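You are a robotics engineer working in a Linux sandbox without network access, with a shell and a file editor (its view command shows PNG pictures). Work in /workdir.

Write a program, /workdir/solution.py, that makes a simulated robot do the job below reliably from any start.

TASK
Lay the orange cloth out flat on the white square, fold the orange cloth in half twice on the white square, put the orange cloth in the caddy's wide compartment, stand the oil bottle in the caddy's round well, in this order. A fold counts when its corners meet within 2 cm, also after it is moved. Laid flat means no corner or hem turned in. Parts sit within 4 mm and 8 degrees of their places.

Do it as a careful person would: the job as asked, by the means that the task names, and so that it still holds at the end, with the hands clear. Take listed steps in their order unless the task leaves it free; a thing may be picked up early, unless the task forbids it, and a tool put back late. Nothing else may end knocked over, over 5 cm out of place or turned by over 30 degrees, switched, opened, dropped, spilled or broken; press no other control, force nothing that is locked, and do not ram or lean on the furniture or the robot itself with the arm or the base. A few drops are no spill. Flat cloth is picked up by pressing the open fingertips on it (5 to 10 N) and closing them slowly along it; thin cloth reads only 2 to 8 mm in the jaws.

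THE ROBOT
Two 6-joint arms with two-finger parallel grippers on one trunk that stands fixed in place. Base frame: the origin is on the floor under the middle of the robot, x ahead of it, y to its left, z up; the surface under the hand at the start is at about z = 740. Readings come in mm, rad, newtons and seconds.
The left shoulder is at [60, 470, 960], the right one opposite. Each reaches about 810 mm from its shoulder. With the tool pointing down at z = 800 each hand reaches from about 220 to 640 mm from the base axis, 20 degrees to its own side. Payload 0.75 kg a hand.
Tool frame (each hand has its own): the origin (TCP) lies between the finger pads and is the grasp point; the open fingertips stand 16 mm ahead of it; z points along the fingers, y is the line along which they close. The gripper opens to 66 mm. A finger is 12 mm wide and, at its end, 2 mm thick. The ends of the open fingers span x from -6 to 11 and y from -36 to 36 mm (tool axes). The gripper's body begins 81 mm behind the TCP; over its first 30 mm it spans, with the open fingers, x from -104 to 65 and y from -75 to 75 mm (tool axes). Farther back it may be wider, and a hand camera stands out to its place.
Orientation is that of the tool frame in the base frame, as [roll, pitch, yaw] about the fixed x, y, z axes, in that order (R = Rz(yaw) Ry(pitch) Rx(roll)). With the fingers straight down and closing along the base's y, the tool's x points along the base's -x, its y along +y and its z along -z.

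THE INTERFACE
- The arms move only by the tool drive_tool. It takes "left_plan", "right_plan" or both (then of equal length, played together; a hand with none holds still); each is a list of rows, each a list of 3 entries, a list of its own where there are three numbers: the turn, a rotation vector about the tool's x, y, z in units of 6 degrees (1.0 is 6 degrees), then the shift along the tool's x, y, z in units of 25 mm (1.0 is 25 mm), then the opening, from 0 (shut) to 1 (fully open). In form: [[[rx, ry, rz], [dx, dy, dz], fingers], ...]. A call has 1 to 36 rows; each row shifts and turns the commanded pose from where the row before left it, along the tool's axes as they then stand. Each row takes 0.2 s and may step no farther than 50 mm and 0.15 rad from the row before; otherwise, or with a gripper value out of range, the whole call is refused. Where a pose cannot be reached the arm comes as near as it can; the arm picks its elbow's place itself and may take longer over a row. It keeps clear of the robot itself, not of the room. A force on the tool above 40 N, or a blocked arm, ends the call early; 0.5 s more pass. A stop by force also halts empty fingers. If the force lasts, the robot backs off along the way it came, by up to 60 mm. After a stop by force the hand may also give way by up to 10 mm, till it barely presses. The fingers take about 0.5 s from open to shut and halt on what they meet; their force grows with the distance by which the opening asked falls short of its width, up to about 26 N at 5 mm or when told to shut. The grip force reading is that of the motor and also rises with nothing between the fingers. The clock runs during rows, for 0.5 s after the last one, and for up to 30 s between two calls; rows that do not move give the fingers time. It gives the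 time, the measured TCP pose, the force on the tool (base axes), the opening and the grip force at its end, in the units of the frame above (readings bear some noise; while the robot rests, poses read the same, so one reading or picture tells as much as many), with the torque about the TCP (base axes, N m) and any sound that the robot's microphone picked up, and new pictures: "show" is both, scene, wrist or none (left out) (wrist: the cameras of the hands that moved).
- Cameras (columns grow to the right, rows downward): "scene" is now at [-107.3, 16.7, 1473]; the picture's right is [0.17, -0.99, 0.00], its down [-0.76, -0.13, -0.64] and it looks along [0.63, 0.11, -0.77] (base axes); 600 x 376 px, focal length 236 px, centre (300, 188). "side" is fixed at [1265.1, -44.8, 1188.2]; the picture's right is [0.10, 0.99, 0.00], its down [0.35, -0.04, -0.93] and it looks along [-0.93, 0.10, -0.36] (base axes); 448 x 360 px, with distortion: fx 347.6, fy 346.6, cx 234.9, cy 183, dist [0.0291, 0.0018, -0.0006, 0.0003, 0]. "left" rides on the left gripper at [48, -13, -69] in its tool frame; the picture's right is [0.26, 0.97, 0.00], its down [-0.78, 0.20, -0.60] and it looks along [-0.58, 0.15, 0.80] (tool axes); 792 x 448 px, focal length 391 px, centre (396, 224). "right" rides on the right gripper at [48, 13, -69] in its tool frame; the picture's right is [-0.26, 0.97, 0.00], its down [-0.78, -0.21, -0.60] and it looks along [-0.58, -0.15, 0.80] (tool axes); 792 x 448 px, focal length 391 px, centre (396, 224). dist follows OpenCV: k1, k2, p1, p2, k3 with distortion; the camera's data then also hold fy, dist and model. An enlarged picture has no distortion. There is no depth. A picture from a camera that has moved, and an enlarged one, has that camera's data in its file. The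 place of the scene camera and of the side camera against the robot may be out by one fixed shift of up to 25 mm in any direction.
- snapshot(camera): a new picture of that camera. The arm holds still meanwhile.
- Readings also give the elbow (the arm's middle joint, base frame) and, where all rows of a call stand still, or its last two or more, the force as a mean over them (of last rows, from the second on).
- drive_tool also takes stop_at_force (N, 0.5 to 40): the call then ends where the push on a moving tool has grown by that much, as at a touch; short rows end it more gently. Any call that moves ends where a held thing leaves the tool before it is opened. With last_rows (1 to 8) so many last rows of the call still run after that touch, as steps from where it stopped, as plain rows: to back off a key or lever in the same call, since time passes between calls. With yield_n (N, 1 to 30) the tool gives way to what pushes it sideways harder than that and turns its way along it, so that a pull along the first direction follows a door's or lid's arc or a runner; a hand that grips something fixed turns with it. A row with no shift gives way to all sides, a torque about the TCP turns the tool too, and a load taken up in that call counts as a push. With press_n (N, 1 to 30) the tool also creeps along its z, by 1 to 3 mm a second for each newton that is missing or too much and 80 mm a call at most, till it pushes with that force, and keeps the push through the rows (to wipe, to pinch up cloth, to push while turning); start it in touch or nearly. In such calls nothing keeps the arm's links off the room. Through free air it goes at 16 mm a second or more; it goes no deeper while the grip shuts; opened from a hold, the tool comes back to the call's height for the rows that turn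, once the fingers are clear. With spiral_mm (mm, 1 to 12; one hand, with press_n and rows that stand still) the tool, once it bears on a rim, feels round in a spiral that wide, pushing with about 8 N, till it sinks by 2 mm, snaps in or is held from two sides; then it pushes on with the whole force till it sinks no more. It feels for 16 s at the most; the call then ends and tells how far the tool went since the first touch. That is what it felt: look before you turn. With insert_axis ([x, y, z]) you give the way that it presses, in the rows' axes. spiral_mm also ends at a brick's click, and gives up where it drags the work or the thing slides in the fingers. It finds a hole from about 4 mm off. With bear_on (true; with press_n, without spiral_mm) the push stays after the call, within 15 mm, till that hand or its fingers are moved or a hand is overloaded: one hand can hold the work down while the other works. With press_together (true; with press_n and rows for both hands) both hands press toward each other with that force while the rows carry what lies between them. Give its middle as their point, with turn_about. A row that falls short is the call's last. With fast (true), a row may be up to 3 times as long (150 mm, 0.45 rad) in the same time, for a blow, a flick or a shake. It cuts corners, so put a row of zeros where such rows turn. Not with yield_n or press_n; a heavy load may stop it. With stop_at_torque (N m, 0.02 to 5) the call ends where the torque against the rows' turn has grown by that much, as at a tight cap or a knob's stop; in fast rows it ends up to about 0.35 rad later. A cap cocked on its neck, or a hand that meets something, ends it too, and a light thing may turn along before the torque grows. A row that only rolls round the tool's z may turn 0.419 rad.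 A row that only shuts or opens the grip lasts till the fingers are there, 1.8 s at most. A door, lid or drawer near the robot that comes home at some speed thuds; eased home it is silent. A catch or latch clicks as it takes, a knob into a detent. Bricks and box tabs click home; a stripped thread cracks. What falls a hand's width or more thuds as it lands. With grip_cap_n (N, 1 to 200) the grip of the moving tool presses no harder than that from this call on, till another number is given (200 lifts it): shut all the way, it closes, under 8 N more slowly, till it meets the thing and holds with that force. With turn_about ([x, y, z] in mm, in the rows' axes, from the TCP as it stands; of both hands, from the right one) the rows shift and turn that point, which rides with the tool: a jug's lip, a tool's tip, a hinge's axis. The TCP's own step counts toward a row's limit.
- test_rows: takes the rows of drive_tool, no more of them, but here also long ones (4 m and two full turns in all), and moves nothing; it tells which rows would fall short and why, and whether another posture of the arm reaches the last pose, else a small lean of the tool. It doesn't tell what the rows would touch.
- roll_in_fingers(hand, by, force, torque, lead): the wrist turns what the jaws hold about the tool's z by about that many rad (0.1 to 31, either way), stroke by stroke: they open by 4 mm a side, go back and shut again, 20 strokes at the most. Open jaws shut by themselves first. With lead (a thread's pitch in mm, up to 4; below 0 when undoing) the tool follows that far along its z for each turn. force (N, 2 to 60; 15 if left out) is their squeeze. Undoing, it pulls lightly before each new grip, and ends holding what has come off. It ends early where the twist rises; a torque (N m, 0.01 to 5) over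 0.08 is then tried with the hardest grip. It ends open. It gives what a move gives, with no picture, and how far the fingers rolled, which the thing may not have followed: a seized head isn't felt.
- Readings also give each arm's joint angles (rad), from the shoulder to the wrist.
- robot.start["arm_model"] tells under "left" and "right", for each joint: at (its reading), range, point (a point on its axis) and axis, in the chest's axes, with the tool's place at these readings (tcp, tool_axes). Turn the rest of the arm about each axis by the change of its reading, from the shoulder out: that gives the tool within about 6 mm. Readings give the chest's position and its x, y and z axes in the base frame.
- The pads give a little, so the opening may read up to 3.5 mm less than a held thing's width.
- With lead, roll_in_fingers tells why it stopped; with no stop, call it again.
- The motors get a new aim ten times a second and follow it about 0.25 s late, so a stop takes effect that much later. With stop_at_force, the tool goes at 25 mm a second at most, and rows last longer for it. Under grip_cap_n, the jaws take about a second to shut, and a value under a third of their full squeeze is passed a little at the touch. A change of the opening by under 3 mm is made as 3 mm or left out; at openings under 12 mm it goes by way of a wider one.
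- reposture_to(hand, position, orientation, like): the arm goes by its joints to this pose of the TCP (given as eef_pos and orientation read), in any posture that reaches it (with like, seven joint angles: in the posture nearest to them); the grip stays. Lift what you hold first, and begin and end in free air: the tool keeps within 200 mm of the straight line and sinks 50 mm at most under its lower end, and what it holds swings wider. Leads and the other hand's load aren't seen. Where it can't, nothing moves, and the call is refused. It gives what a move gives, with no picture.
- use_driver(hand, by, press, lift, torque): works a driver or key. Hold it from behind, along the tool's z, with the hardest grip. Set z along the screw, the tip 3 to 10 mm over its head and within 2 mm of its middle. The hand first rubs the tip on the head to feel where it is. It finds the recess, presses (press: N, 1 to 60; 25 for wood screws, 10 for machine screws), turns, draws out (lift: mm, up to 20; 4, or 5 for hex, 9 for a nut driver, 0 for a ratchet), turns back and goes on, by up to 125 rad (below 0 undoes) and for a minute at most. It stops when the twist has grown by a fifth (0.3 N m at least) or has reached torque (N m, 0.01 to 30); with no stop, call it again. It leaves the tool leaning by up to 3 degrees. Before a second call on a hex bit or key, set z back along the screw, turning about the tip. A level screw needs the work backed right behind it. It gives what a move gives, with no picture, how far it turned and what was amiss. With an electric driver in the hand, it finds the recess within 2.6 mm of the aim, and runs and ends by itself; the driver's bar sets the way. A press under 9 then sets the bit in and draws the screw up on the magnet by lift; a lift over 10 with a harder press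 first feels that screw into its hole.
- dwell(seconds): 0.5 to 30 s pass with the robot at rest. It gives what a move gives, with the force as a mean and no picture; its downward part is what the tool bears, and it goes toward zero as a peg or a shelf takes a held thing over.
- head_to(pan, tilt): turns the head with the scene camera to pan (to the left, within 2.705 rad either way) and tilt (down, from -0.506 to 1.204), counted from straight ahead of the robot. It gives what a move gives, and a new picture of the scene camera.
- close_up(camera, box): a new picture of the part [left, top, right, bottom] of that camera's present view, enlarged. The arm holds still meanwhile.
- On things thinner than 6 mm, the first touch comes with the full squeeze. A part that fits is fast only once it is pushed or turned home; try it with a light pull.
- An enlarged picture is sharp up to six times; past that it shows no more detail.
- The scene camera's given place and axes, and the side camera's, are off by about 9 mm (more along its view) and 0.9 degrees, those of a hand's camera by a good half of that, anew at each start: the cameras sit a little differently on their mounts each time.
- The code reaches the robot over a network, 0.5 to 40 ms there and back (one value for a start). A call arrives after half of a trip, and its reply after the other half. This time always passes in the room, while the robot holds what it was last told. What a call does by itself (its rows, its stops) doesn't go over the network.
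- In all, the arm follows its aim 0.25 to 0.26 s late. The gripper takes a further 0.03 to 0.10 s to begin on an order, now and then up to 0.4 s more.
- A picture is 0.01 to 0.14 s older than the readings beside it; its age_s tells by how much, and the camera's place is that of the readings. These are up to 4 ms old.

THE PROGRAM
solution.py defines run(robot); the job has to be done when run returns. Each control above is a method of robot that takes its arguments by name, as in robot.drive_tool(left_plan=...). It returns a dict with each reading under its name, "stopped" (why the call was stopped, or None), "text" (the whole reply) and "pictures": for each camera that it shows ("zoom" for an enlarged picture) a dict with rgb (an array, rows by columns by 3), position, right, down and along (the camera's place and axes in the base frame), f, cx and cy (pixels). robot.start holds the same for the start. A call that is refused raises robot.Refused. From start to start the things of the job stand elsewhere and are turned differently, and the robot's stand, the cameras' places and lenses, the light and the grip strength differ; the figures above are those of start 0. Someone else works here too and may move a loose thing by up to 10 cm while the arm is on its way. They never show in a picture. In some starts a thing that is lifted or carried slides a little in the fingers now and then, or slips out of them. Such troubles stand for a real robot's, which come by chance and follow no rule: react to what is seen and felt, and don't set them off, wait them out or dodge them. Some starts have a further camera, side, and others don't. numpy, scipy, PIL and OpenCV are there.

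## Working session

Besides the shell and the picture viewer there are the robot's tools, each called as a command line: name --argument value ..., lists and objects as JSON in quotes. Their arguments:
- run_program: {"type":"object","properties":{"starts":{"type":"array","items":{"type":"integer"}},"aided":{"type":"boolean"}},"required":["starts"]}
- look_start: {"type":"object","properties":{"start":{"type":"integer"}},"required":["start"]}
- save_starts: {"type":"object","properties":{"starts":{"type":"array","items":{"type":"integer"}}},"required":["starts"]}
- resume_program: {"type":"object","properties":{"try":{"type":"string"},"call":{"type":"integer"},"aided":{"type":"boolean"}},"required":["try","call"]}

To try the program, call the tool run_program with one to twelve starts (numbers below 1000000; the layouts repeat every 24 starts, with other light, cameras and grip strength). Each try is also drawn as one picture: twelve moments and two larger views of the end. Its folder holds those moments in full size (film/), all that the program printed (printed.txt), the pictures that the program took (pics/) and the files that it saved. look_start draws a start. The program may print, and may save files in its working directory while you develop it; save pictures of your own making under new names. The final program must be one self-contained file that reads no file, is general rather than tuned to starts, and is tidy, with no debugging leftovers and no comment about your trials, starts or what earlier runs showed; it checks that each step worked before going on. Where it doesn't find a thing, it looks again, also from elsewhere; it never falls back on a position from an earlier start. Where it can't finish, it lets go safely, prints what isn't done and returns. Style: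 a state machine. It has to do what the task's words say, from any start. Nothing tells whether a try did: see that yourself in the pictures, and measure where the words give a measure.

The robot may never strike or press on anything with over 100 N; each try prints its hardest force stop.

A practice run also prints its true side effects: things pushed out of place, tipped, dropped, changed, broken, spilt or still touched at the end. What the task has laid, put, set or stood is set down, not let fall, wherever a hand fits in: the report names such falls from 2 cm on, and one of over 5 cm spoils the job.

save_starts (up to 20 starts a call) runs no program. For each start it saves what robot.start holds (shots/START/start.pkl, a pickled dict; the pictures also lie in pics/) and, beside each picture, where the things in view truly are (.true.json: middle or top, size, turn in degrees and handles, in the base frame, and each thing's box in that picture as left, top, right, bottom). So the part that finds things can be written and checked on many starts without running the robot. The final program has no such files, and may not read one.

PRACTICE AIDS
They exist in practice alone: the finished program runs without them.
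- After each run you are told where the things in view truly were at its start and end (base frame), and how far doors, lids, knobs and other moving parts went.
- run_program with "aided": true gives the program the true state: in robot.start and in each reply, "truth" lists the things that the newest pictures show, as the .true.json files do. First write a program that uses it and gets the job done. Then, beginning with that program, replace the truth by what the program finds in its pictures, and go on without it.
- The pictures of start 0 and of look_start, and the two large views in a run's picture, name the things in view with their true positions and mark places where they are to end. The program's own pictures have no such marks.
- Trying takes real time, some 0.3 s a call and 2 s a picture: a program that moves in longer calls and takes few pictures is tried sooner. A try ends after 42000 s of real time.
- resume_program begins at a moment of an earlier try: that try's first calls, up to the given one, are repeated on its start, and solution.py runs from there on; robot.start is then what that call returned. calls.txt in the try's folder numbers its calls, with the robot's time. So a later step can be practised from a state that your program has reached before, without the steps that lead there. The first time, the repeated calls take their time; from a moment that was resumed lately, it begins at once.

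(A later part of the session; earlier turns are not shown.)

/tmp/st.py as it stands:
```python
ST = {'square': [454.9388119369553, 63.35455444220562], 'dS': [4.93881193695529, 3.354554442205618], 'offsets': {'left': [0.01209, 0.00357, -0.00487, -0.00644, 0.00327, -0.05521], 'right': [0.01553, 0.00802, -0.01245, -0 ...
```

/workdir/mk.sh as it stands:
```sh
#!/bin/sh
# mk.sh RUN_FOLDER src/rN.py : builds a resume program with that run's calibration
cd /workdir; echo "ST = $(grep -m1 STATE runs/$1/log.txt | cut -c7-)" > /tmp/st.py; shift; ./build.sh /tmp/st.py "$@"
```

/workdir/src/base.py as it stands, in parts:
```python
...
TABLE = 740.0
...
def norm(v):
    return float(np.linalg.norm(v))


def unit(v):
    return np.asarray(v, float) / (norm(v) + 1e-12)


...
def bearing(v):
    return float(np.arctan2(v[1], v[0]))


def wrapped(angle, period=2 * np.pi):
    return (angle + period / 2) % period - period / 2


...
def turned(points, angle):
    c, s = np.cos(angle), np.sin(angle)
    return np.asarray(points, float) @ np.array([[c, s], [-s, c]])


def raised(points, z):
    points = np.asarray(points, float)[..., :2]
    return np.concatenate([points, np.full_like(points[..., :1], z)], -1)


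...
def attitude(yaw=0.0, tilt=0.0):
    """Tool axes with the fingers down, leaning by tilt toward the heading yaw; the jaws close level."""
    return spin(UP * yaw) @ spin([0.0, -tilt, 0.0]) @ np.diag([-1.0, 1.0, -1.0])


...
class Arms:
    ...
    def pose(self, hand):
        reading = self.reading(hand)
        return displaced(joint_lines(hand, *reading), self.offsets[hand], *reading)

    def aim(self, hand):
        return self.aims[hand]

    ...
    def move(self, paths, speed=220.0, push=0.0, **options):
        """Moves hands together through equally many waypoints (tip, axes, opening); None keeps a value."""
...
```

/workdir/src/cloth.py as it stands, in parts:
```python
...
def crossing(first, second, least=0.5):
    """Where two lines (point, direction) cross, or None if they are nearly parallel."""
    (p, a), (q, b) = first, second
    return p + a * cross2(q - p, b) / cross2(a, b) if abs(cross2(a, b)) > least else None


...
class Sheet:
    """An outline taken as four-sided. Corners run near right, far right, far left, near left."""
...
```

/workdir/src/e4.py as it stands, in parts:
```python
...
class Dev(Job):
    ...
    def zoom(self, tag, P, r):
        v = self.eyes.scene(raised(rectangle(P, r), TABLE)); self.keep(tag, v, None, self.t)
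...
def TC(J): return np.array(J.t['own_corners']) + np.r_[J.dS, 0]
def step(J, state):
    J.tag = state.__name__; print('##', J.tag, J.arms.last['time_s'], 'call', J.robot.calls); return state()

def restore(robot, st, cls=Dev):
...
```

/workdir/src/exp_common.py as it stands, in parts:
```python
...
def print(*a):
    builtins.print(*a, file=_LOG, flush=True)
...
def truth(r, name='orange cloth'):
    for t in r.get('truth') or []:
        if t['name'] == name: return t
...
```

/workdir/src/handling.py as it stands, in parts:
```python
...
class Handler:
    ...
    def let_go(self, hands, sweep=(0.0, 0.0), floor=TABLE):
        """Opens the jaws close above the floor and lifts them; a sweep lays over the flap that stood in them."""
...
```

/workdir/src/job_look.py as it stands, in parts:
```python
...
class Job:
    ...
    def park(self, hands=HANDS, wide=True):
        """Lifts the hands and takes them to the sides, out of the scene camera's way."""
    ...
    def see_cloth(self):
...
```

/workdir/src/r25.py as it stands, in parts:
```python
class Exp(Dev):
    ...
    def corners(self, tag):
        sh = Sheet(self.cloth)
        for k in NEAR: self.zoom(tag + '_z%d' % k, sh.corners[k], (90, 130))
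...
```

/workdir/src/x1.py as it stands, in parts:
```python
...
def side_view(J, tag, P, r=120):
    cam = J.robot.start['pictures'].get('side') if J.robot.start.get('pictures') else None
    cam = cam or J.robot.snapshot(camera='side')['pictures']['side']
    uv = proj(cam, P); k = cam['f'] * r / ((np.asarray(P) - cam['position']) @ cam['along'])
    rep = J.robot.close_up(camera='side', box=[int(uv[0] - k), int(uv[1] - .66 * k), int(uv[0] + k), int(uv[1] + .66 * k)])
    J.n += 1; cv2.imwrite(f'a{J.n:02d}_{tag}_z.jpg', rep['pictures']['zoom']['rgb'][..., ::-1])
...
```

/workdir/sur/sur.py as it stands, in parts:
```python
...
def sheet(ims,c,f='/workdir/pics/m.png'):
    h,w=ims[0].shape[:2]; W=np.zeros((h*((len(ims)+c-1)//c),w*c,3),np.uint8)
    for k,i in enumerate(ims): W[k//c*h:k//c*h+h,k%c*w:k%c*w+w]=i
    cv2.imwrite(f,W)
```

```bash
cd /workdir; cat src/x1.py; cat lib.py; cat an39.py; cat seq.sh fm.sh ms.sh zs.sh cm.py mont.py
```

```text
def look(J, tag, zooms=()):
    J.tag = tag; J.park(wide=False); J.see_cloth(); sh = Sheet(J.cloth); C = TC(J)
    near = [C[np.argmin(np.linalg.norm(C[:, :2] - c, axis=1))] for c in sh.corners]
    print('CORNERS', tag, [(int(norm(t[:2] - c)), int(t[2] - 741)) for t, c in zip(near, sh.corners)])
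    for k in zooms: J.zoom(tag + '_z%d' % k, sh.corners[k], (90, 130))
    return sh
def bis(sh, k): return unit(unit(sh.corners[(k + 1) % 4] - sh.corners[k]) + unit(sh.corners[k - 1] - sh.corners[k]))
def iron(J, sh, ks, depth=56.):
    A, H = J.arms, J.handler; ps = []
    for hand, k in ks.items():
        b = bis(sh, k); ps.append(Pinch(hand, sh.corners[k] + (depth - 14) * b, b, 14., True))
    A.move({p.hand: [(p.touch() + 70 * UP, p.axes, 14.), (p.touch() + 30 * UP,), (p.touch() + 12 * UP,)] for p in ps})
    H.press_on({p.hand: p.touch() for p in ps}, 3.5)
    A.play({p.hand: [(A.aim(p.hand)[0] - raised(p.line, 0) * (w - 14) / 2, p.axes, w) for w in np.linspace(14, 66, 10)[1:].tolist() + [66]] for p in ps})
    A.move({p.hand: [(A.aim(p.hand)[0] + 50 * UP,)] for p in ps}, speed=110)
def updown(J, ps, h=60):
    A, H = J.arms, J.handler
    H.pinch(ps); t = {p.hand: A.pose(p.hand)[0] for p in ps}
    A.move({p.hand: [(t[p.hand] + raised(20 * unit(J.cloth.middle - p.middle), h),)] for p in ps}); J.hang()
    A.move({p.hand: [(t[p.hand] + raised(-5 * unit(J.cloth.middle - p.middle), 6),)] for p in ps}, speed=120)
    H.let_go([p.hand for p in ps])

def stance_for(hand, P, yaw, partner):
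    return attitude(*level_attitude(hand, raised(P, TABLE), yaw, partner))
def pin(J, hand, P, partner, depth=7.):
    A, H = J.arms, J.handler; ax = stance_for(hand, P, radial(hand, P), partner); s = raised(P, touch_height(ax))
    A.move({hand: [(s + 70 * UP, ax, 14.), (s + 30 * UP,), (s + 12 * UP,)]}); H.press_on({hand: s}, depth)
def up(J, hands): J.arms.move({h: [(J.arms.aim(h)[0] + 50 * UP,)] for h in hands}, speed=110)
def stroke(J, hand, a, b, partner, depth=3., wait=0, speed=35):
    A, H = J.arms, J.handler; ax = stance_for(hand, max(a, b, key=lambda p: norm(p - SHOULDER[hand][:2])), bearing(b - a) + np.pi / 2, partner); s = raised(a, touch_height(ax))
    A.move({hand: [(s + 70 * UP, ax, 0.), (s + 30 * UP,), (s + 12 * UP,)]}); H.press_on({hand: s}, depth)
    A.move({hand: [(A.aim(hand)[0] + raised(b - a, 0),)]}, speed=speed)
    if wait: A.last = J.robot.dwell(seconds=wait)
def side_view(J, tag, P, r=120):
    cam = J.robot.start['pictures'].get('side') if J.robot.start.get('pictures') else None
    cam = cam or J.robot.snapshot(camera='side')['pictures']['side']
    uv = proj(cam, P); k = cam['f'] * r / ((np.asarray(P) - cam['position']) @ cam['along'])
    rep = J.robot.close_up(camera='side', box=[int(uv[0] - k), int(uv[1] - .66 * k), int(uv[0] + k), int(uv[1] + .66 * k)])
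    J.n += 1; cv2.imwrite(f'a{J.n:02d}_{tag}_z.jpg', rep['pictures']['zoom']['rgb'][..., ::-1])
def rolled(p, angle):
    """lower the outer finger"""
    p.axes = spin(raised(turned(p.line, np.pi / 2), 0) * -angle) @ p.axes
def finish_fold2(J, side=1):
    A, H = J.arms, J.handler
    t = {h: A.aim(h)[0] for h in HANDS}
    A.move({h: [(raised(t[h], TABLE + 40),)] for h in HANDS}); side_view(J, 'lifted', A.pose('left')[0], 90)
    end = np.array([max(J.square[0] - 165, 350.0), J.square[1] + np.clip(20 - J.square[1], -90, 90)])
    span = norm(A.pose("left")[0] - A.pose("right")[0])
    H.lay(end + [side * 210, 0], end, 130.0, span + 2, ease=0.0, keep_tilts=True)
    H.let_go(HANDS, sweep=(-side * 22.0, 0.0))
    J.tag = 'check_quarter'; J.park(wide=False); J.see_cloth(); J.zoom('quarter_z', Sheet(J.cloth).middle, (200, 230))
def strip(J):
    J.tag = 'check_half'; J.park(wide=False); J.see_cloth(); sh = Sheet(J.cloth)
    near, far = (sh.corners[[0, 3]].mean(0), sh.corners[[1, 2]].mean(0)); along = unit(far - near)
    return sh, near, far, along, turned(along, np.pi / 2)
def pleat2(J, opening=44., depth=(4.5, 4.5), inset=11., rows=6, tilt=None, **opt):
    A, H = J.arms, J.handler
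    sh, near, far, along, across = strip(J)
    near, far = near + 7 * along, far - inset * along; yaw = bearing(along)
    tilt = tilt if tilt is not None else next(t for t in np.arange(0.0, 0.6, 0.01) if extension('left', raised(far + 6 * along, TABLE), attitude(yaw, t)) < WRIST_REACH - 1)
    ps = [Pinch('left', far - opening / 2 * across, across, opening, True, stance=(yaw, tilt)), Pinch('right', near - opening / 2 * across, across, opening, True, stance=(yaw + .2, .7))]
    A.move({p.hand: [(p.touch() + [0, SIDE[p.hand] * 130, 80], p.axes, p.opening), (p.touch() + 40 * UP,), (p.touch() + 12 * UP,)] for p in ps})
    spots = {p.hand: p.touch() for p in ps}
    for p, d in zip(ps, depth): H.held[p.hand] = p
    push = {p.hand: d * raised(-0.5 * heading(radial(p.hand, p.middle)), -1.0) for p, d in zip(ps, depth)}
    A.move({h: [(s + UP,), (s + push[h],)] for h, s in spots.items()}, speed=60)
    side_view(J, 'pressed', A.pose('left')[0], 60)
    A.play({p.hand: [(A.aim(p.hand)[0] - .4 * UP * (k % 2), p.axes, w) for k, w in enumerate((*np.linspace(opening, 13., rows)[1:], 0., 0.), 1)] for p in ps}, **opt)
    side_view(J, 'shut', A.pose('left')[0], 60)
def fan(J, heights=(75., 40., 35.), views=True, opening=32., speed=110):
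    A, H = J.arms, J.handler
    sh = strip(J)[0]; C = sh.corners; o = C[3]; v = unit(C[0] - o); u = turned(v, np.pi / 2); half = norm(C[0] - o) / 2
    b = unit(u + v); p = Pinch('left', o - 2 * b, b, opening); H.pinch([p])
    t = A.pose('left')[0][:2]; M = o + half * v
    def at(phi, h, share=1.):
        n = np.sin(phi) * u + np.cos(phi) * v; q = t + 2 * share * n * ((M - t) @ n)
        return raised(q, TABLE + h), attitude(p.yaw - 2 * (np.pi / 4 - phi))
    q = np.pi / 4
    A.move({'left': [at(q, 35., .15), at(q, heights[0], .5), at(q, heights[1])]}, speed=speed)
    if views: side_view(J, 'diag', raised(sh.middle, 760), 190)
    for a, b2 in ((1., .66), (.66, .33), (.33, 0.)):
        A.move({'left': [at(q * s, np.interp(s, [0, .15, .7, 1], [14., heights[2], heights[2], heights[1]])) for s in np.linspace(a, b2, 4)[1:]]}, speed=speed)
        if views: side_view(J, 'fan%.1f' % b2, raised(sh.middle, 760), 190)
    H.let_go(['left'])
    J.tag = 'check_quarter'; J.park(wide=False); J.see_cloth(); J.zoom('quarter_z', Sheet(J.cloth).middle, (200, 230))
def fold1_keep(J, inset=11., opening=38.):
    A, H = J.arms, J.handler
    J.tag = 'flat'; J.park(wide=False); J.see_cloth(); corners = Sheet(J.cloth).corners; ps = []
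    for hand, near, far in (("left", 3, 2), ("right", 0, 1)):
        middle = (corners[near] + corners[far]) / 2
        ps.append(Pinch.along_hem(hand, middle, corners[far] - corners[near], J.cloth.middle - middle, inset, opening, True))
    p = ps[0]
    if p.yaw < 0: p.yaw += np.pi; p.tilt = -p.tilt; p.axes = attitude(p.yaw, p.tilt); p.sign = -p.sign
    H.pinch(ps)
    end = np.array([max(J.square[0] - 174, 345.0), J.square[1] + np.clip(45 - J.square[1], -28, 28)])
    span = norm(A.pose("left")[0] - A.pose("right")[0])
    H.lay(end + [230, 0], end, 132.0, span + 2, ease=4.0)
    target = A.pose('right')[0][:2]
    H.let_go(['right'], sweep=(-22.0, 0.0)); J.park(['right'], wide=False)
    print('TARGET', target, 'CALL', J.robot.calls)
    return target
def fan2(J, target, heights=(75., 40., 35., 12.), views=True, speed=110, over=0.):
    A, H = J.arms, J.handler
    t = A.pose('left')[0][:2]; v = unit(target - t); u = turned(v, np.pi / 2); M = (t + target) / 2 - 17 * u
    yaw = bearing(A.aim('left')[1][:2, 1]) - np.pi / 2; yaw = wrapped(yaw)
    q = np.pi / 4
    def at(phi, h, share=1.):
        n = np.sin(phi) * u + np.cos(phi) * v; P = t + 2 * share * n * ((M - t) @ n)
        return raised(P, TABLE + h), attitude(yaw - share * (np.pi - 2 * phi))
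    A.move({'left': [at(q, 35., .15), at(q, heights[0], .5), at(q, heights[1])]}, speed=speed)
    if views: side_view(J, 'diag', raised(M + 80 * u, 760), 190)
    for a, b2 in ((1., .5), (.5, 0.)):
        A.move({'left': [at(q * s, np.interp(s, [0, .15, .7, 1], [heights[3], heights[2], heights[2], heights[1]])) for s in np.linspace(a, b2, 5)[1:]]}, speed=speed)
        if views: side_view(J, 'fan%.1f' % b2, raised(M + 80 * u, 760), 190)
    H.let_go(['left'], sweep=-22 * u, floor=TABLE + 4)
    J.tag = 'check_quarter'; J.step_aside(); J.see_cloth(); J.zoom('quarter_z', Sheet(J.cloth).middle, (200, 230)); print('CALL', J.robot.calls)
def carry(J, opening=40., height=75., roll=.18, views=True):
    A, H = J.arms, J.handler
    J.step_aside(); J.see_caddy(); J.tag = 'pre'; J.see_cloth(); sh = Sheet(J.cloth); C = sh.corners
    mid = (C[2] + C[3]) / 2; inward = unit(sh.middle - mid)
    p = Pinch('left', mid - 6 * inward, inward, opening); rolled(p, roll)
    H.pinch([p]); t = A.aim('left')[0]
    M = J.well - WELL_TO_COMPARTMENT * heading(J.caddy_yaw); way = heading(J.caddy_yaw + np.pi / 2); ax = attitude(J.caddy_yaw)
    A.move({'left': [(raised(t[:2] - 25 * inward, TABLE + 40), ax), (raised(M - 190 * way, TABLE + height),)]}, speed=110)
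    if views: side_view(J, 'c1', raised(M - 220 * way, 770), 190)
    A.move({'left': [(raised(M - 40 * way, TABLE + height),)]}, speed=110)
    if views: side_view(J, 'c2', raised(M - 80 * way, 770), 190)
    A.move({'left': [(raised(M + 25 * way, TABLE + 45),), (raised(M + 55 * way, TABLE + 18),)]}, speed=110)
    if views: side_view(J, 'c3', raised(M, 770), 190)
    H.let_go(['left'], sweep=18 * way, floor=CADDY_FLOOR)
    J.step_aside(); J.look_caddy()
def press_flap(J, hand, C, b, partner, wait=0., end=7., start=27., h0=10.):
    A, H = J.arms, J.handler
    ax = stance_for(hand, C, bearing(b) + np.pi / 2, partner); z = touch_height(ax)
    A.move({hand: [(raised(C + start * b, z + 70), ax, 0.), (raised(C + start * b, z + 25),)]})
    s = raised(C + start * b, z + h0 - 7); aim = H.hover({hand: s})[hand]; d = aim - s
    A.move({hand: [(raised(C + (end + 3) * b, z + 5) + d,)]}, speed=30)
    H.press_on({hand: raised(C + end * b, z) + d})
    if wait: A.last = J.robot.dwell(seconds=wait)
    side_view(J, 'pressed', raised(C, 745), 50)
    A.move({hand: [(A.aim(hand)[0] + 50 * UP,)]}, speed=110)
import pickle,glob,sys
exec(open('/workdir/src/base.py').read()+open('/workdir/src/vision.py').read()+open('/workdir/src/cloth.py').read()+open('/workdir/src/things.py').read())
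np.set_printoptions(precision=1,suppress=True,linewidth=200)
def load(f):
    d=pickle.load(open(f,'rb')); return View(d),d
def rect(v,c,size,z,k=2.0):
    g=np.stack(np.meshgrid(np.arange(size[0]/2,-size[0]/2,-1/k),np.arange(size[1]/2,-size[1]/2,-1/k),indexing='ij'),-1)+c
    p=v.project(raised(g,z)).astype(np.float32)
    return cv2.remap(v.rgb,p[...,0],p[...,1],cv2.INTER_LINEAR).astype(np.uint8)[...,::-1].copy()
def sheet(ims,c,out='/workdir/pics/m.png'):
    h=max(i.shape[0] for i in ims); w=max(i.shape[1] for i in ims)
    W=np.zeros((h*((len(ims)+c-1)//c),w*c,3),np.uint8)
    for k,i in enumerate(ims): W[k//c*h:k//c*h+i.shape[0],k%c*w:k%c*w+i.shape[1]]=i
    cv2.imwrite(out,W)
def tru(d,name):
    return next((t for t in d['truth'] or [] if name in t['name']),None)
from lib import *
import os,re
for D in sorted(glob.glob('runs/0[1-9]*_start*/')):
    if not os.path.exists(D+'log.txt') or (len(sys.argv)>1 and D[5:8] not in sys.argv[1:]): continue
    L=open(D+'log.txt').read().split('\n')
    for i,l in enumerate(L):
        if not l.startswith('## fold_once'): continue
        pre=[int(x.split()[1]) for x in L[:i] if x.startswith('LOOK') and 'survey' in x]; j=next((j for j in range(i+1,len(L)) if L[j].startswith('##')),len(L))
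        hang=[int(x.split()[1]) for x in L[i:j] if x.startswith('LOOK') and 'hang' in x]; pin=[x for x in L[i:j] if 'PINCH' in x]; shut=[x for x in L[i:j] if 'shut_on<' in x and 'press_on' not in x]
        if not (pre and hang and pin and shut): continue
        a=load(D+'v%02d_survey.pkl'%pre[-1])[1]; h=load(D+'v%02d_hang.pkl'%hang[0])[1]; P=eval(pin[0].split('PINCH')[1])
        C=np.array(a['truth']['own_corners'])+np.r_[a['dS'],0]; Ch=np.array(h['truth']['own_corners'])+np.r_[a['dS'],0]; s=D[5:-1].replace('_start',':')+' n%d'%len(shut)
        for hand,p in zip(HANDS,P):
            ks=np.argsort(-SIDE[hand]*C[:,1])[:2]; ks=ks[np.argsort(C[ks,0])]; T=h['hands'][hand]; d=np.linalg.norm(Ch[ks]-T[0],axis=1); Lh=314 if {int(ks[0]),int(ks[1])} in ({1,2},{0,3}) else 293
            plan=p[1][0]-C[ks,0].mean(); s+=' | %s L%d(%d) plan%+.0f got%+.0f dz%+.0f pleat%.0f w%.1f %s'%(hand[0],Lh,np.ptp(C[ks,0]),plan,(d[0]-d[1])/2,(Ch[ks[1],2]-Ch[ks[0],2])/2,Lh-d.sum(),T[2],p[2][4:9])
        print(s)
#!/bin/sh
cd /workdir; for k in $(ls runs | grep ^$1 | sed "s/$1_start//" | sort -n); do echo -n "$k: "; grep '^##\|SPREAD\|^END\|STOP.*limit' runs/$1_start$k/log.txt | awk '/^##/{printf "%s@%d ", $2, $3} /SPREAD/{$1="";$2=""; gsub(/ /,""); printf "%s ", $0} /STOP/{printf "FORCE "} /^END/{printf "END"}' | sed 's/take_//g; s/find_square@[0-9]* //; s/survey@[0-9]* //g; s/_corners//g; s/lay_open@[0-9]*/LAY/g; s/tail@[0-9]*/t/g; s/check_//g'; echo; tail -n 2 runs/$1_start$k/printed.txt | cut -c1-200; done
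#!/bin/sh
# fm.sh RUN STARTS : last flat look, hang, half, quarter, stowed per start
cd /workdir; python3 - "$@" <<'P'
from lib import *
import os
ims=[]; W=int(os.environ.get('W',300)); r=sys.argv[1]
for k in sys.argv[2:]:
    fs=sorted(glob.glob(f'runs/{r}_start{k}/a*.jpg'),key=lambda f:int(os.path.basename(f)[1:].split('_')[0])); hs=[n for n,f in enumerate(fs) if 'check_half' in f]
    if not hs: continue
    h=hs[-1]; pick=[fs[h-2],fs[h-1],fs[h]]+[f for f in fs[h+1:] if '_z' in f or 'hang' in f or 'stowed' in f][:3]
    for n in range(6):
        if n<len(pick):
            f=pick[n]; i=cv2.imread(f); q=min(W/i.shape[1],.7*W/i.shape[0]); i=cv2.resize(i,None,fx=q,fy=q,interpolation=cv2.INTER_AREA); cv2.putText(i,f[14:-4],(2,12),0,.45,(255,0,0),1)
        else: i=np.zeros((10,10,3),np.uint8)
        ims.append(i)
sheet(ims,6)
P
#!/bin/sh
# ms.sh RUN START... : one strip per start of the table looks
cd /workdir; r=$1; shift; python3 - $r "$@" <<'P'
import sys,glob,cv2,numpy as np,os
r=sys.argv[1]; ims=[]; C=int(os.environ.get('C',7)); w=1820//C; h=int(w*.66); pat=os.environ.get('P','free held end').split()
for k in sys.argv[2:]:
    fs=[f for f in sorted(glob.glob(f'runs/{r}_start{k}/[aw]*.jpg'),key=lambda f:os.path.basename(f)[1:]) if any('_'+p in os.path.basename(f) for p in pat)]
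    for f in fs:
        i=cv2.imread(f); q=min(w/i.shape[1],h/i.shape[0]); i=cv2.resize(i,None,fx=q,fy=q,interpolation=cv2.INTER_AREA); t=np.zeros((h,w,3),np.uint8); t[:min(h,i.shape[0]),:min(w,i.shape[1])]=i[:h,:w]
        cv2.putText(t,k+':'+os.path.basename(f)[1:-4],(2,11),0,.42,(255,0,0),1); ims.append(t)
    while len(ims)%C and not os.environ.get('T'): ims.append(np.zeros((h,w,3),np.uint8))
while len(ims)%C: ims.append(np.zeros((h,w,3),np.uint8))
cv2.imwrite(os.environ.get('O','pics/m.png'),np.vstack([np.hstack(ims[i:i+C]) for i in range(0,len(ims),C)]))
P
#!/bin/sh
cd /workdir; python3 - "$@" <<'P'
from lib import *
import os
ims=[]; W=int(os.environ.get('W',450))
for r in sys.argv[1:]:
  for f in sorted(glob.glob(f'runs/{r}*/a*{os.environ.get("P","_z")}*.jpg')):
    i=cv2.imread(f); q=min(W/i.shape[1],.66*W/i.shape[0]); i=cv2.resize(i,None,fx=q,fy=q,interpolation=cv2.INTER_AREA); cv2.putText(i,f[5:8]+f[14:].replace('/',' ')[:-4],(2,12),0,.45,(255,0,0),1); ims.append(i)
sheet(ims,min(len(ims),1800//W))
P
# cm.py RUN STARTS: corner crops of each open survey
from lib import *
import os,re
ims=[]; Q=int(os.environ.get('Q',110))
for k in sys.argv[2:]:
    D=f'runs/{sys.argv[1]}_start{k}'; last={}; act=''
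    for l in open(D+'/log.txt'):
        if l.startswith('##') and 'survey' not in l: act=l.split()[1][:6]
        if l.startswith('LOOK'): last[int(l.split()[1])]=act
    for f in sorted(glob.glob(D+'/v*survey.pkl')):
        v,d=load(f); o=orange_outline(v,d['square'])
        if o is None or o.area<.85*9e4: continue
        sh=Sheet(o); n=int(os.path.basename(f)[1:].split('_')[0]); t=[]; C=np.array(d['truth']['own_corners'])+np.r_[d['dS'],0]
        for j in (2,1,3,0):
            c=sh.corners[j]+22*sh.inward[j]; i=rect(v,c,(84,84),742,Q/84)[:Q,:Q]; q=np.argmin(np.linalg.norm(C[:,:2]-sh.corners[j],axis=1)); T=C[q]
            cv2.circle(i,(int(Q/2-(T[1]-c[1])*Q/84),int(Q/2-(T[0]-c[0])*Q/84)),2,(0,0,255),-1)
            cv2.putText(i,'%s g%d z%d'%('ABCD'[q],sh.gaps[j],T[2]-741),(2,Q-4) if j in (1,2) else (2,22),0,.36,(120,0,0),1); t.append(i)
        im=np.vstack([np.hstack(t[:2]),np.hstack(t[2:])]); cv2.putText(im,f'{k}/{n} {last[n]} {o.area/9e4:.2f}',(2,11),0,.42,(255,0,0),1); ims.append(cv2.copyMakeBorder(im,0,3,0,3,0))
sheet(ims,1790//(2*Q+3))
import sys,glob
from PIL import Image,ImageDraw
def mont(files,out,cols=3,w=600,h=None):
    ims=[Image.open(f).convert('RGB') for f in files]
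    ims=[i.resize((w,int(i.height*w/i.width))) for i in ims]
    h=max(i.height for i in ims)
    W=Image.new('RGB',(w*cols,h*((len(ims)+cols-1)//cols)))
    for k,(i,f) in enumerate(zip(ims,files)):
        ImageDraw.Draw(i).text((3,3),'/'.join(f.split('/')[-3:]),fill=(255,255,0))
        W.paste(i,((k%cols)*w,(k//cols)*h))
    W.save(out)
if __name__=='__main__':
    mont(sys.argv[3:],'/workdir/pics/m.png',int(sys.argv[1]),int(sys.argv[2]))
```

```bash
cd /workdir; cut -c1-220 runs/029_start0/log.txt | grep -v "^  \(stroke\|press_on\)" | tail -50; sed -n 86,95p runs/029_start0/calls.txt | cut -c1-150; python3 an39.py
```

```text
## survey 101.7 call 2
LOOK 1 survey area 1.01 [[591, -104, 746], [595, 189, 749], [288, 191, 745], [290, -82, 749]] (0.98, 750.0) real 6
   sheet sides [315.8 292.7 309.4 287.7] fill 0.998 gaps [11.3 -2.3 -3.1  6.3] cuts [9.8 0.3 2.8 4. ] wav [0.9 4.2 0.9 5.5] yaw -0.01 mid [-13.4 -12.9]
## smooth_corners 101.7 call 4
## survey 118.4 call 12
LOOK 2 survey area 0.99 [[589, -103, 747], [592, 189, 747], [287, 194, 744], [282, -86, 752]] (0.97, 752.0) real 116
   sheet sides [311.3 287.7 303.8 281.6] fill 0.995 gaps [ 8.4 -3.7 -4.3 -1.3] cuts [8.9 0.1 1.3 0.4] wav [1.3 4.  2.5 3.3] yaw -0.02 mid [-13.9 -13.7]
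## uncurl_corners 120.1 call 15
LOOK 3 pre_z3 None [[589, -103, 747], [592, 189, 747], [287, 194, 744], [282, -86, 752]] (0.97, 752.0) real 117
LOOK 4 pre_z0 None [[589, -103, 747], [592, 189, 747], [287, 194, 744], [282, -86, 752]] (0.97, 752.0) real 117
## survey 128.4 call 21
LOOK 5 survey area 1.01 [[590, -103, 747], [592, 189, 747], [288, 194, 747], [279, -91, 747]] (0.98, 751.0) real 176
   sheet sides [312.9 288.  306.3 290.6] fill 0.996 gaps [ 6.9 -2.4 -4.2  5.3] cuts [6.  1.3 1.3 2.3] wav [0.8 3.8 1.5 3.6] yaw -0.01 mid [-14.1 -14. ]
## fold_once 132.3 call 24
LOOK 6 post_z3 None [[590, -103, 747], [592, 189, 747], [288, 194, 747], [279, -91, 747]] (0.98, 751.0) real 177
LOOK 7 post_z0 None [[590, -103, 747], [592, 189, 747], [288, 194, 747], [279, -91, 747]] (0.98, 751.0) real 177
  PINCH [('l', [439.0, 183.0], 'yaw 1.55 tilt -0.00 askew 0.00 op 38', 129), ('r', [443.0, -84.0], 'yaw 1.56 tilt 0.00 askew 0.00 op 38', 142)]
  pinch<logged_pinch       t=136.3 | l [438.5 183.5 753.6] lag[-0.  -2.   1.1] F[ 3 -1  3] w38.8 | r [444.7 -83.4 753.6] lag[ 1.6 -1.6  1.1] F[1 1 4] w38.6
  hover<shut_on            t=137.0 | l [438.4 183.4 748.3] lag[-0.1 -2.1  0.8] F[ 1 -1  4] w38.8 | r [444.4 -83.2 748.2] lag[ 1.3 -1.4  0.7] F[1 0 3] w38.6
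  hover<shut_on            t=137.7 | l [437.8 186.6 746.3] lag[-0.9 -0.6 -1.2] F[ 6 -5  0] w38.8 | r [443.9 -82.2 748. ] lag[ 1.9 -1.5  0.5] F[1 1 4] w38.6
  hover<shut_on            t=138.4 | l [437.8 186.6 746.1] lag[-1.5  0.2 -1.4] F[-7  5  2] w38.8 | r [443.2 -81.6 747.8] lag[ 1.9 -1.2  0.3] F[0 1 2] w38.6
  shut_on<pinch            t=142.4 | l [437.4 185.1 741.3] lag[-2.5 -0.5  1.2] F[-4  3 14] w3.4 | r [440.4 -81.4 741.6] lag[-0.8 -0.8  1. ] F[-7 -7 11] w2.9
  lay<fold_once            t=143.3 | l [436. 183. 785.] lag[-1.4 -0.1  0. ] F[ 0  0 -7] w2.9 | r [440.  -80.8 783.5] lag[-0.3 -1.4 -1.5] F[ 1  2 -6] w2.9
  lay<fold_once            t=145.7 | l [572.7 194.9 916.1] lag[-2.3  0.6  9.1] F[-15   7  -5] w2.9 | r [574.5 -76.2 912.2] lag[-0.5 -1.9  5.2] F[-10  -7  -2] w2.9
LOOK 8 hang None [[566, -97, 770], [564, 193, 766], [543, 208, 793], [550, -82, 773]] (0.09, 931.0) real 268
   hand->corners {'left': [323, 150, 127, 309], 'right': [143, 309, 312, 141]}
  put_down<lay             t=148.0 | l [345.5 194.7 748.3] lag[0.5 0.4 0.5] F[ 8 -6 -7] w2.9 | r [344.4 -74.6 746.5] lag[-0.6 -0.3 -1.4] F[ 7 10 -6] w2.9
## fold_twice 150.1 call 37
LOOK 9 check_half area 0.51 [[482, -101, 746], [496, 194, 747], [467, 211, 741], [480, -85, 741]] (0.52, 764.0) real 359
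   sheet sides [149.9 315.6 142.8 290.1] fill 0.977 gaps [-4.1  0.5 14.7  0.5] cuts [ 0.5  0.3 11.2  7.2] wav [ 0.5  3.4 11.9  5.5] yaw -0.01 mid [-30.9  -4.6]
   SPREAD check_half [16, 34, 279, 295, 296, 312]
  fan<fold_twice           t=160.1 | l [340.1 -83.5 752.2] lag[-1.3 -0.1  0.2] F[-7 16  2] w2.9
## check_quarter 162.2 call 42
LOOK 10 check_quarter area 0.27 [[476, -107, 746], [488, -92, 741], [464, -102, 754], [475, -89, 741]] (0.27, 759.0) real 471
   sheet sides [174.  150.4 170.6 148.9] fill 1.017 gaps [ 4.4 11.7  2.4  4.4] cuts [ 4.7 10.8  2.8  4.7] wav [0.6 5.7 0.6 5.9] yaw -0.03 mid [-38.1 -87.8]
   SPREAD check_quarter [13, 15, 18, 19, 21, 29]
LOOK 11 quarter_z None [[476, -107, 746], [488, -92, 741], [464, -102, 754], [475, -89, 741]] (0.27, 759.0) real 472
END <bound method Job.take_spine of <<run_path>.Exp object at 0x7f8e0cfe4d70>> 166.5 [True, True, False, False]
86 127.5 s drive_tool
87 128.4 s drive_tool
88 132.3 s drive_tool
89 132.3 s close_up
90 132.4 s close_up
91 132.5 s close_up
92 132.5 s close_up
93 136.3 s drive_tool
94 137.0 s drive_tool
95 137.7 s drive_toolTraceback (most recent call last):
  File "/workdir/an39.py", line 8, in <module>
    pre=[int(x.split()[1]) for x in L[:i] if x.startswith('LOOK') and 'survey' in x]; j=next((j for j in range(i+1,len(L)) if L[j].startswith('##')),len(L))
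         ~~~^^^^^^^^^^^^^^
ValueError: invalid literal for int() with base 10: 'survey'
```

```bash
cd /workdir; cat > src/r26.py <<'E'
def rel(J, tag):
    """corners relative to the bottom one, named by layer"""
    C = TC(J); print('REL', tag, {n: (C[k] - C[J.ids['Br']]).round().astype(int).tolist() for n, k in J.ids.items() if n != 'Br'}, 'max', int(max(norm(C[i] - C[j]) for i in range(4) for j in range(i))))
def name_corners(J):
    C = TC(J); r = np.argsort(C[:, 1])[:2]; l = np.argsort(C[:, 1])[2:]; r = r[np.argsort(C[r, 2])]; l = l[np.argsort(C[l, 2])]
    J.ids = dict(Br=r[0], Tr=r[1], Tl=l[1], Bl=l[0])
def peek(J, tag, P, r=130):
    side_view(J, tag, P, r); J.t = truth(J.robot.seen) or J.t; rel(J, tag)
class Exp(Dev):
    skew = 0.
    def fold_twice(self):
        A, H = self.arms, self.handler; print('STRIP', self.robot.calls, self.spine_end.tolist(), self.inset)
        self.tag = 'check_half'; self.park(['right']); self.see_cloth(); name_corners(self); sheet = Sheet(self.cloth)
        F = raised(sheet.corners[1:3].mean(0) + [0, -40], 760); peek(self, 'strip', F, 190)
        start = A.pose('left')[0][:2]; along = unit(self.spine_end - start)
        edge = crossing((start, along), (sheet.corners[0], unit(sheet.corners[1] - sheet.corners[0])))
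        target = edge + turned([self.overshoot - self.inset, -self.shy], bearing(along))
        along = unit(target - start); across = turned(along, np.pi / 2); pivot = (start + target) / 2 - 17 * across
        yaw = wrapped(bearing(A.aim("left")[1][:2, 1]) - np.pi / 2)
        def mirrored(angle, height, share=1.0):
            normal = turned(along, angle)
            return (raised(start + 2 * share * normal * ((pivot - start) @ normal), TABLE + height), attitude(yaw - share * (np.pi - 2 * angle)))
        peel = [mirrored(np.pi / 4, height, share) for share, height in ((0.15, 35.0), (0.5, 75.0), (1.0, 40.0))]
        circle = [mirrored(np.pi / 4 * left, np.interp(left, [0.0, 0.15, 0.7, 1.0], [12.0, 35.0, 35.0, 40.0])) for left in np.linspace(1, 0, 9)[1:]]
        A.move({'left': peel}, speed=110); peek(self, 'peel', F + [0, 60, 0], 190)
        A.move({'left': circle[:3]}, speed=110); peek(self, 'c3', F + [0, 40, 0], 190)
        A.move({'left': circle[3:6]}, speed=110); peek(self, 'c6', F)
        A.move({'left': circle[6:]}, speed=110); peek(self, 'c8', F); print('FANNED', self.robot.calls)
        H.let_go(['left'], sweep=-22 * across, floor=TABLE + 4); peek(self, 'free', F)
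        self.tag = 'check_quarter'; self.park(['left'], wide=False); self.see_cloth(); sh = Sheet(self.cloth); self.zoom('quarter_z', sh.middle, (200, 230)); print('QUARTER', self.robot.calls)
        # tip the fold's far part over to the right
        P = sh.corners[2] + [-45, 0]; ax = attitude(-0.0)
        A.move({'left': [(raised(P + [0, 12], 800), attitude(-np.pi / 2), 60.), (raised(P + [0, 8], 764),)]}); peek(self, 'over', F)
        A.move({'left': [(raised(P + [0, -3], 753),)]}, speed=30); peek(self, 'push1', F)
        A.move({'left': [(raised(P + [0, -10], 745),)]}, speed=30); peek(self, 'push2', F)
        A.move({'left': [(raised(P + [0, -10], 800),)]}, speed=100); peek(self, 'after', F)
        self.park(['left'], wide=False); self.see_cloth(); self.zoom('quarter_z', sh.middle, (200, 230))
def run(robot):
    J = restore(robot, ST, Exp); A = J.arms
    J.tag = 'survey'; J.see_cloth(); s = step(J, J.fold_once)
    if s == J.fold_twice: step(J, s)
E
./mk.sh 018_start0 src/x1.py src/r26.py
```

```text
(no output)
```

resume_program --try "029_start0" --call 90 --aided true

```text
start 0: the program ran to its end; ended at 178 s after 55 calls; force stops 0; side effects: none; picture: runs/030_start0/film.png
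truly, at the start (base frame, mm): orange cloth middle [434.0, -340.0, 761.0], its own corners [[487.0, -353.0, 741.0], [456.0, -250.0, 741.0], [454.0, -362.0, 773.0], [384.0, -446.0, 742.0]], 22% lying open; white square top [450.0, 60.0, 740.0], turned -90.0 degrees; caddy's wide compartment top [425.0, 390.0, 746.0], turned -90.0 degrees; brown oil bottle middle [402.0, 564.0, 797.0], turned -81.0 degrees; wooden care caddy middle [450.0, 390.0, 760.0], turned -90.0 degrees
truly, at the end (base frame, mm): orange cloth middle [402.0, -29.0, 744.0], its own corners [[476.0, -97.0, 749.0], [465.0, -106.0, 741.0], [474.0, -102.0, 754.0], [474.0, -95.0, 741.0]], 26% lying open; white square top [450.0, 60.0, 740.0], turned -90.0 degrees; caddy's wide compartment top [425.0, 390.0, 746.0], turned -90.0 degrees; brown oil bottle middle [402.0, 564.0, 797.0], turned -81.0 degrees; wooden care caddy middle [450.0, 390.0, 760.0], turned -90.0 degrees
```

```bash
cd /workdir; grep -v "^  \(stroke\|press_on\|hover\)" runs/030_start0/log.txt | cut -c1-200; ls runs/030_start0; W=600 ./zs.sh 030
```

```text
LOOK 1 survey area 1.01 [[590, -103, 747], [592, 189, 747], [288, 194, 747], [279, -91, 747]] (0.98, 751.0) real 152
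   sheet sides [312.8 287.8 306.5 290.5] fill 0.996 gaps [ 6.7 -2.6 -4.4  5.3] cuts [5.2 1.4 1.3 2.2] wav [0.8 4.2 1.5 3.2] yaw -0.01 mid [-14.1 -14.1]
## fold_once 133.9 call 4
  PINCH [('l', [442.0, 183.0], 'yaw 1.55 tilt -0.00 askew 0.00 op 38', 132), ('r', [440.0, -84.0], 'yaw 1.56 tilt 0.00 askew 0.00 op 38', 138)]
  pinch<logged_pinch       t=137.8 | l [440.7 185.1 754. ] lag[-1.3 -0.2  1.5] F[ 2 -1  3] w38.8 | r [439.3 -80.9 753.1] lag[-0.3  0.9  0.6] F[2 1 3] w38.6
  shut_on<pinch            t=143.3 | l [442.4 185.3 741.2] lag[-0.9  0.   1.2] F[ 0 -1 14] w2.9 | r [440.8 -81.9 741.7] lag[0.5 0.1 1. ] F[-7 -6 12] w3.4
  lay<fold_once            t=144.2 | l [441.3 182.4 784.5] lag[-1.1 -0.9 -0.5] F[-1  1 -6] w2.7 | r [439.6 -80.4 782.4] lag[-1.2 -0.5 -2.6] F[ 1  0 -6] w2.9
  lay<fold_once            t=146.3 | l [572.8 195.7 917. ] lag[-2.2  1.1 10. ] F[-17   8  -4] w2.7 | r [573.7 -76.2 905.5] lag[-1.3 -1.6 -1.5] F[11  8  0] w2.9
LOOK 2 hang None [[566, -83, 760], [560, 199, 781], [544, 197, 776], [555, -83, 764]] (0.08, 931.0) real 220
   hand->corners {'left': [317, 136, 143, 315], 'right': [146, 305, 306, 142]}
  put_down<lay             t=148.7 | l [344.6 194.2 747.1] lag[-0.4 -0.4 -0.7] F[ 8 -6 -5] w2.9 | r [343.6 -74.7 748.4] lag[-1.4 -0.1  0.6] F[ 8  8 -6] w2.9
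## fold_twice 150.8 call 14
STRIP 14 [343.55912374259003, -74.73338232613344] 10.910326875188305
LOOK 3 check_half area 0.48 [[481, -93, 752], [482, 201, 749], [482, 204, 741], [478, -93, 741]] (0.49, 762.0) real 287
   sheet sides [152.3 299.7 135.2 292.1] fill 0.990 gaps [-1.9 -1.  -0.8  9.2] cuts [1.4 0.5 0.7 7.2] wav [ 0.8  4.6 17.4  3.9] yaw -0.00 mid [-39.  -5.]
   SPREAD check_half [8, 11, 294, 294, 297, 297]
REL strip {'Tr': [3, 0, 11], 'Tl': [4, 294, 8], 'Bl': [4, 297, 0]} max 297
  fold_twice<<module>      t=157.5 | l [463.6  73.3 778.3] lag[-0.7  1.9 -1.7] F[-12  11   1] w2.7
REL peel {'Tr': [3, 0, 11], 'Tl': [9, 273, 15], 'Bl': [6, 292, 8]} max 292
  fold_twice<<module>      t=159.4 | l [449.3 -10.4 775.2] lag[ 0.  -2.   0.2] F[-7  9  2] w2.7
REL c3 {'Tr': [3, 0, 11], 'Tl': [58, 162, 0], 'Bl': [61, 175, 5]} max 185
  fold_twice<<module>      t=161.3 | l [388.9 -65.7 768.3] lag[-3.6  0.8 -6.7] F[-7 13  0] w2.7
REL c6 {'Tr': [3, 0, 11], 'Tl': [32, 41, 0], 'Bl': [42, 52, 7]} max 67
  fold_twice<<module>      t=162.7 | l [341.4 -83.8 756.4] lag[ 0.9 -0.9  4.4] F[ 2 -5  4] w2.9
REL c8 {'Tr': [2, -1, 7], 'Tl': [-8, -10, 0], 'Bl': [4, -5, 13]} max 18
FANNED 31
REL free {'Tr': [2, -1, 8], 'Tl': [-8, -11, 0], 'Bl': [1, -6, 13]} max 16
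LOOK 10 check_quarter area 0.27 [[476, -97, 749], [466, -107, 741], [475, -102, 754], [474, -96, 741]] (0.26, 762.0) real 401
   sheet sides [161.9 148.7 166.8 149.1] fill 1.005 gaps [5.  2.4 1.6 6.4] cuts [6.7 0.2 4.1 5.2] wav [1.5 7.  0.6 1.9] yaw -0.05 mid [-44.6 -89.3]
   SPREAD check_quarter [7, 8, 13, 14, 16, 16]
LOOK 11 quarter_z None [[476, -97, 749], [466, -107, 741], [475, -102, 754], [474, -96, 741]] (0.26, 762.0) real 402
QUARTER 38
  fold_twice<<module>      t=171.5 | l [451.4  54.6 764.5] lag[-1.1  1.9  0.5] F[-12  12   4] w60.8
REL over {'Tr': [2, -1, 8], 'Tl': [-8, -11, 0], 'Bl': [1, -6, 13]} max 16
  fold_twice<<module>      t=173.3 | l [452.1  42.5 753.3] lag[-0.4  0.7  0.3] F[-8  9  3] w59.9
REL push1 {'Tr': [2, -1, 8], 'Tl': [-8, -11, 0], 'Bl': [0, -6, 13]} max 16
  fold_twice<<module>      t=174.2 | l [452.7  34.9 745.7] lag[0.1 0.1 0.7] F[-13  14   5] w59.9
REL push2 {'Tr': [2, -2, 8], 'Tl': [-9, -11, 0], 'Bl': [0, -7, 13]} max 16
  fold_twice<<module>      t=175.4 | l [452.5  35.4 796.9] lag[-0.   0.7 -3.1] F[ 1 -2 -6] w59.9
REL after {'Tr': [2, -2, 8], 'Tl': [-9, -11, 0], 'Bl': [0, -7, 13]} max 16
LOOK 16 check_quarter area 0.26 [[476, -97, 749], [465, -106, 741], [474, -102, 754], [474, -95, 741]] (0.26, 761.0) real 463
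   sheet sides [161.1 149.1 166.4 150.7] fill 1.007 gaps [5.2 2.7 3.4 7.6] cuts [5.9 0.6 7.1 6.1] wav [2.1 8.  2.2 1.5] yaw -0.05 mid [-45.  -89.1]
   SPREAD check_quarter [7, 8, 14, 14, 16, 16]
LOOK 17 quarter_z None [[476, -97, 749], [465, -106, 741], [474, -102, 754], [474, -95, 741]] (0.26, 761.0) real 464
a01_survey.jpg
a02_hang.jpg
a03_check_half.jpg
a04_strip_z.jpg
a05_peel_z.jpg
a06_c3_z.jpg
a07_c6_z.jpg
a08_c8_z.jpg
a09_free_z.jpg
a10_check_quarter.jpg
a11_quarter_z.jpg
a12_over_z.jpg
a13_push1_z.jpg
a14_push2_z.jpg
a15_after_z.jpg
a16_check_quarter.jpg
a17_quarter_z.jpg
calls.txt
film
film.png
log.txt
pics
printed.txt
solution.py
v01_survey.pkl
v02_hang.pkl
v03_check_half.pkl
v10_check_quarter.pkl
v11_quarter_z.pkl
v16_check_quarter.pkl
v17_quarter_z.pkl
```

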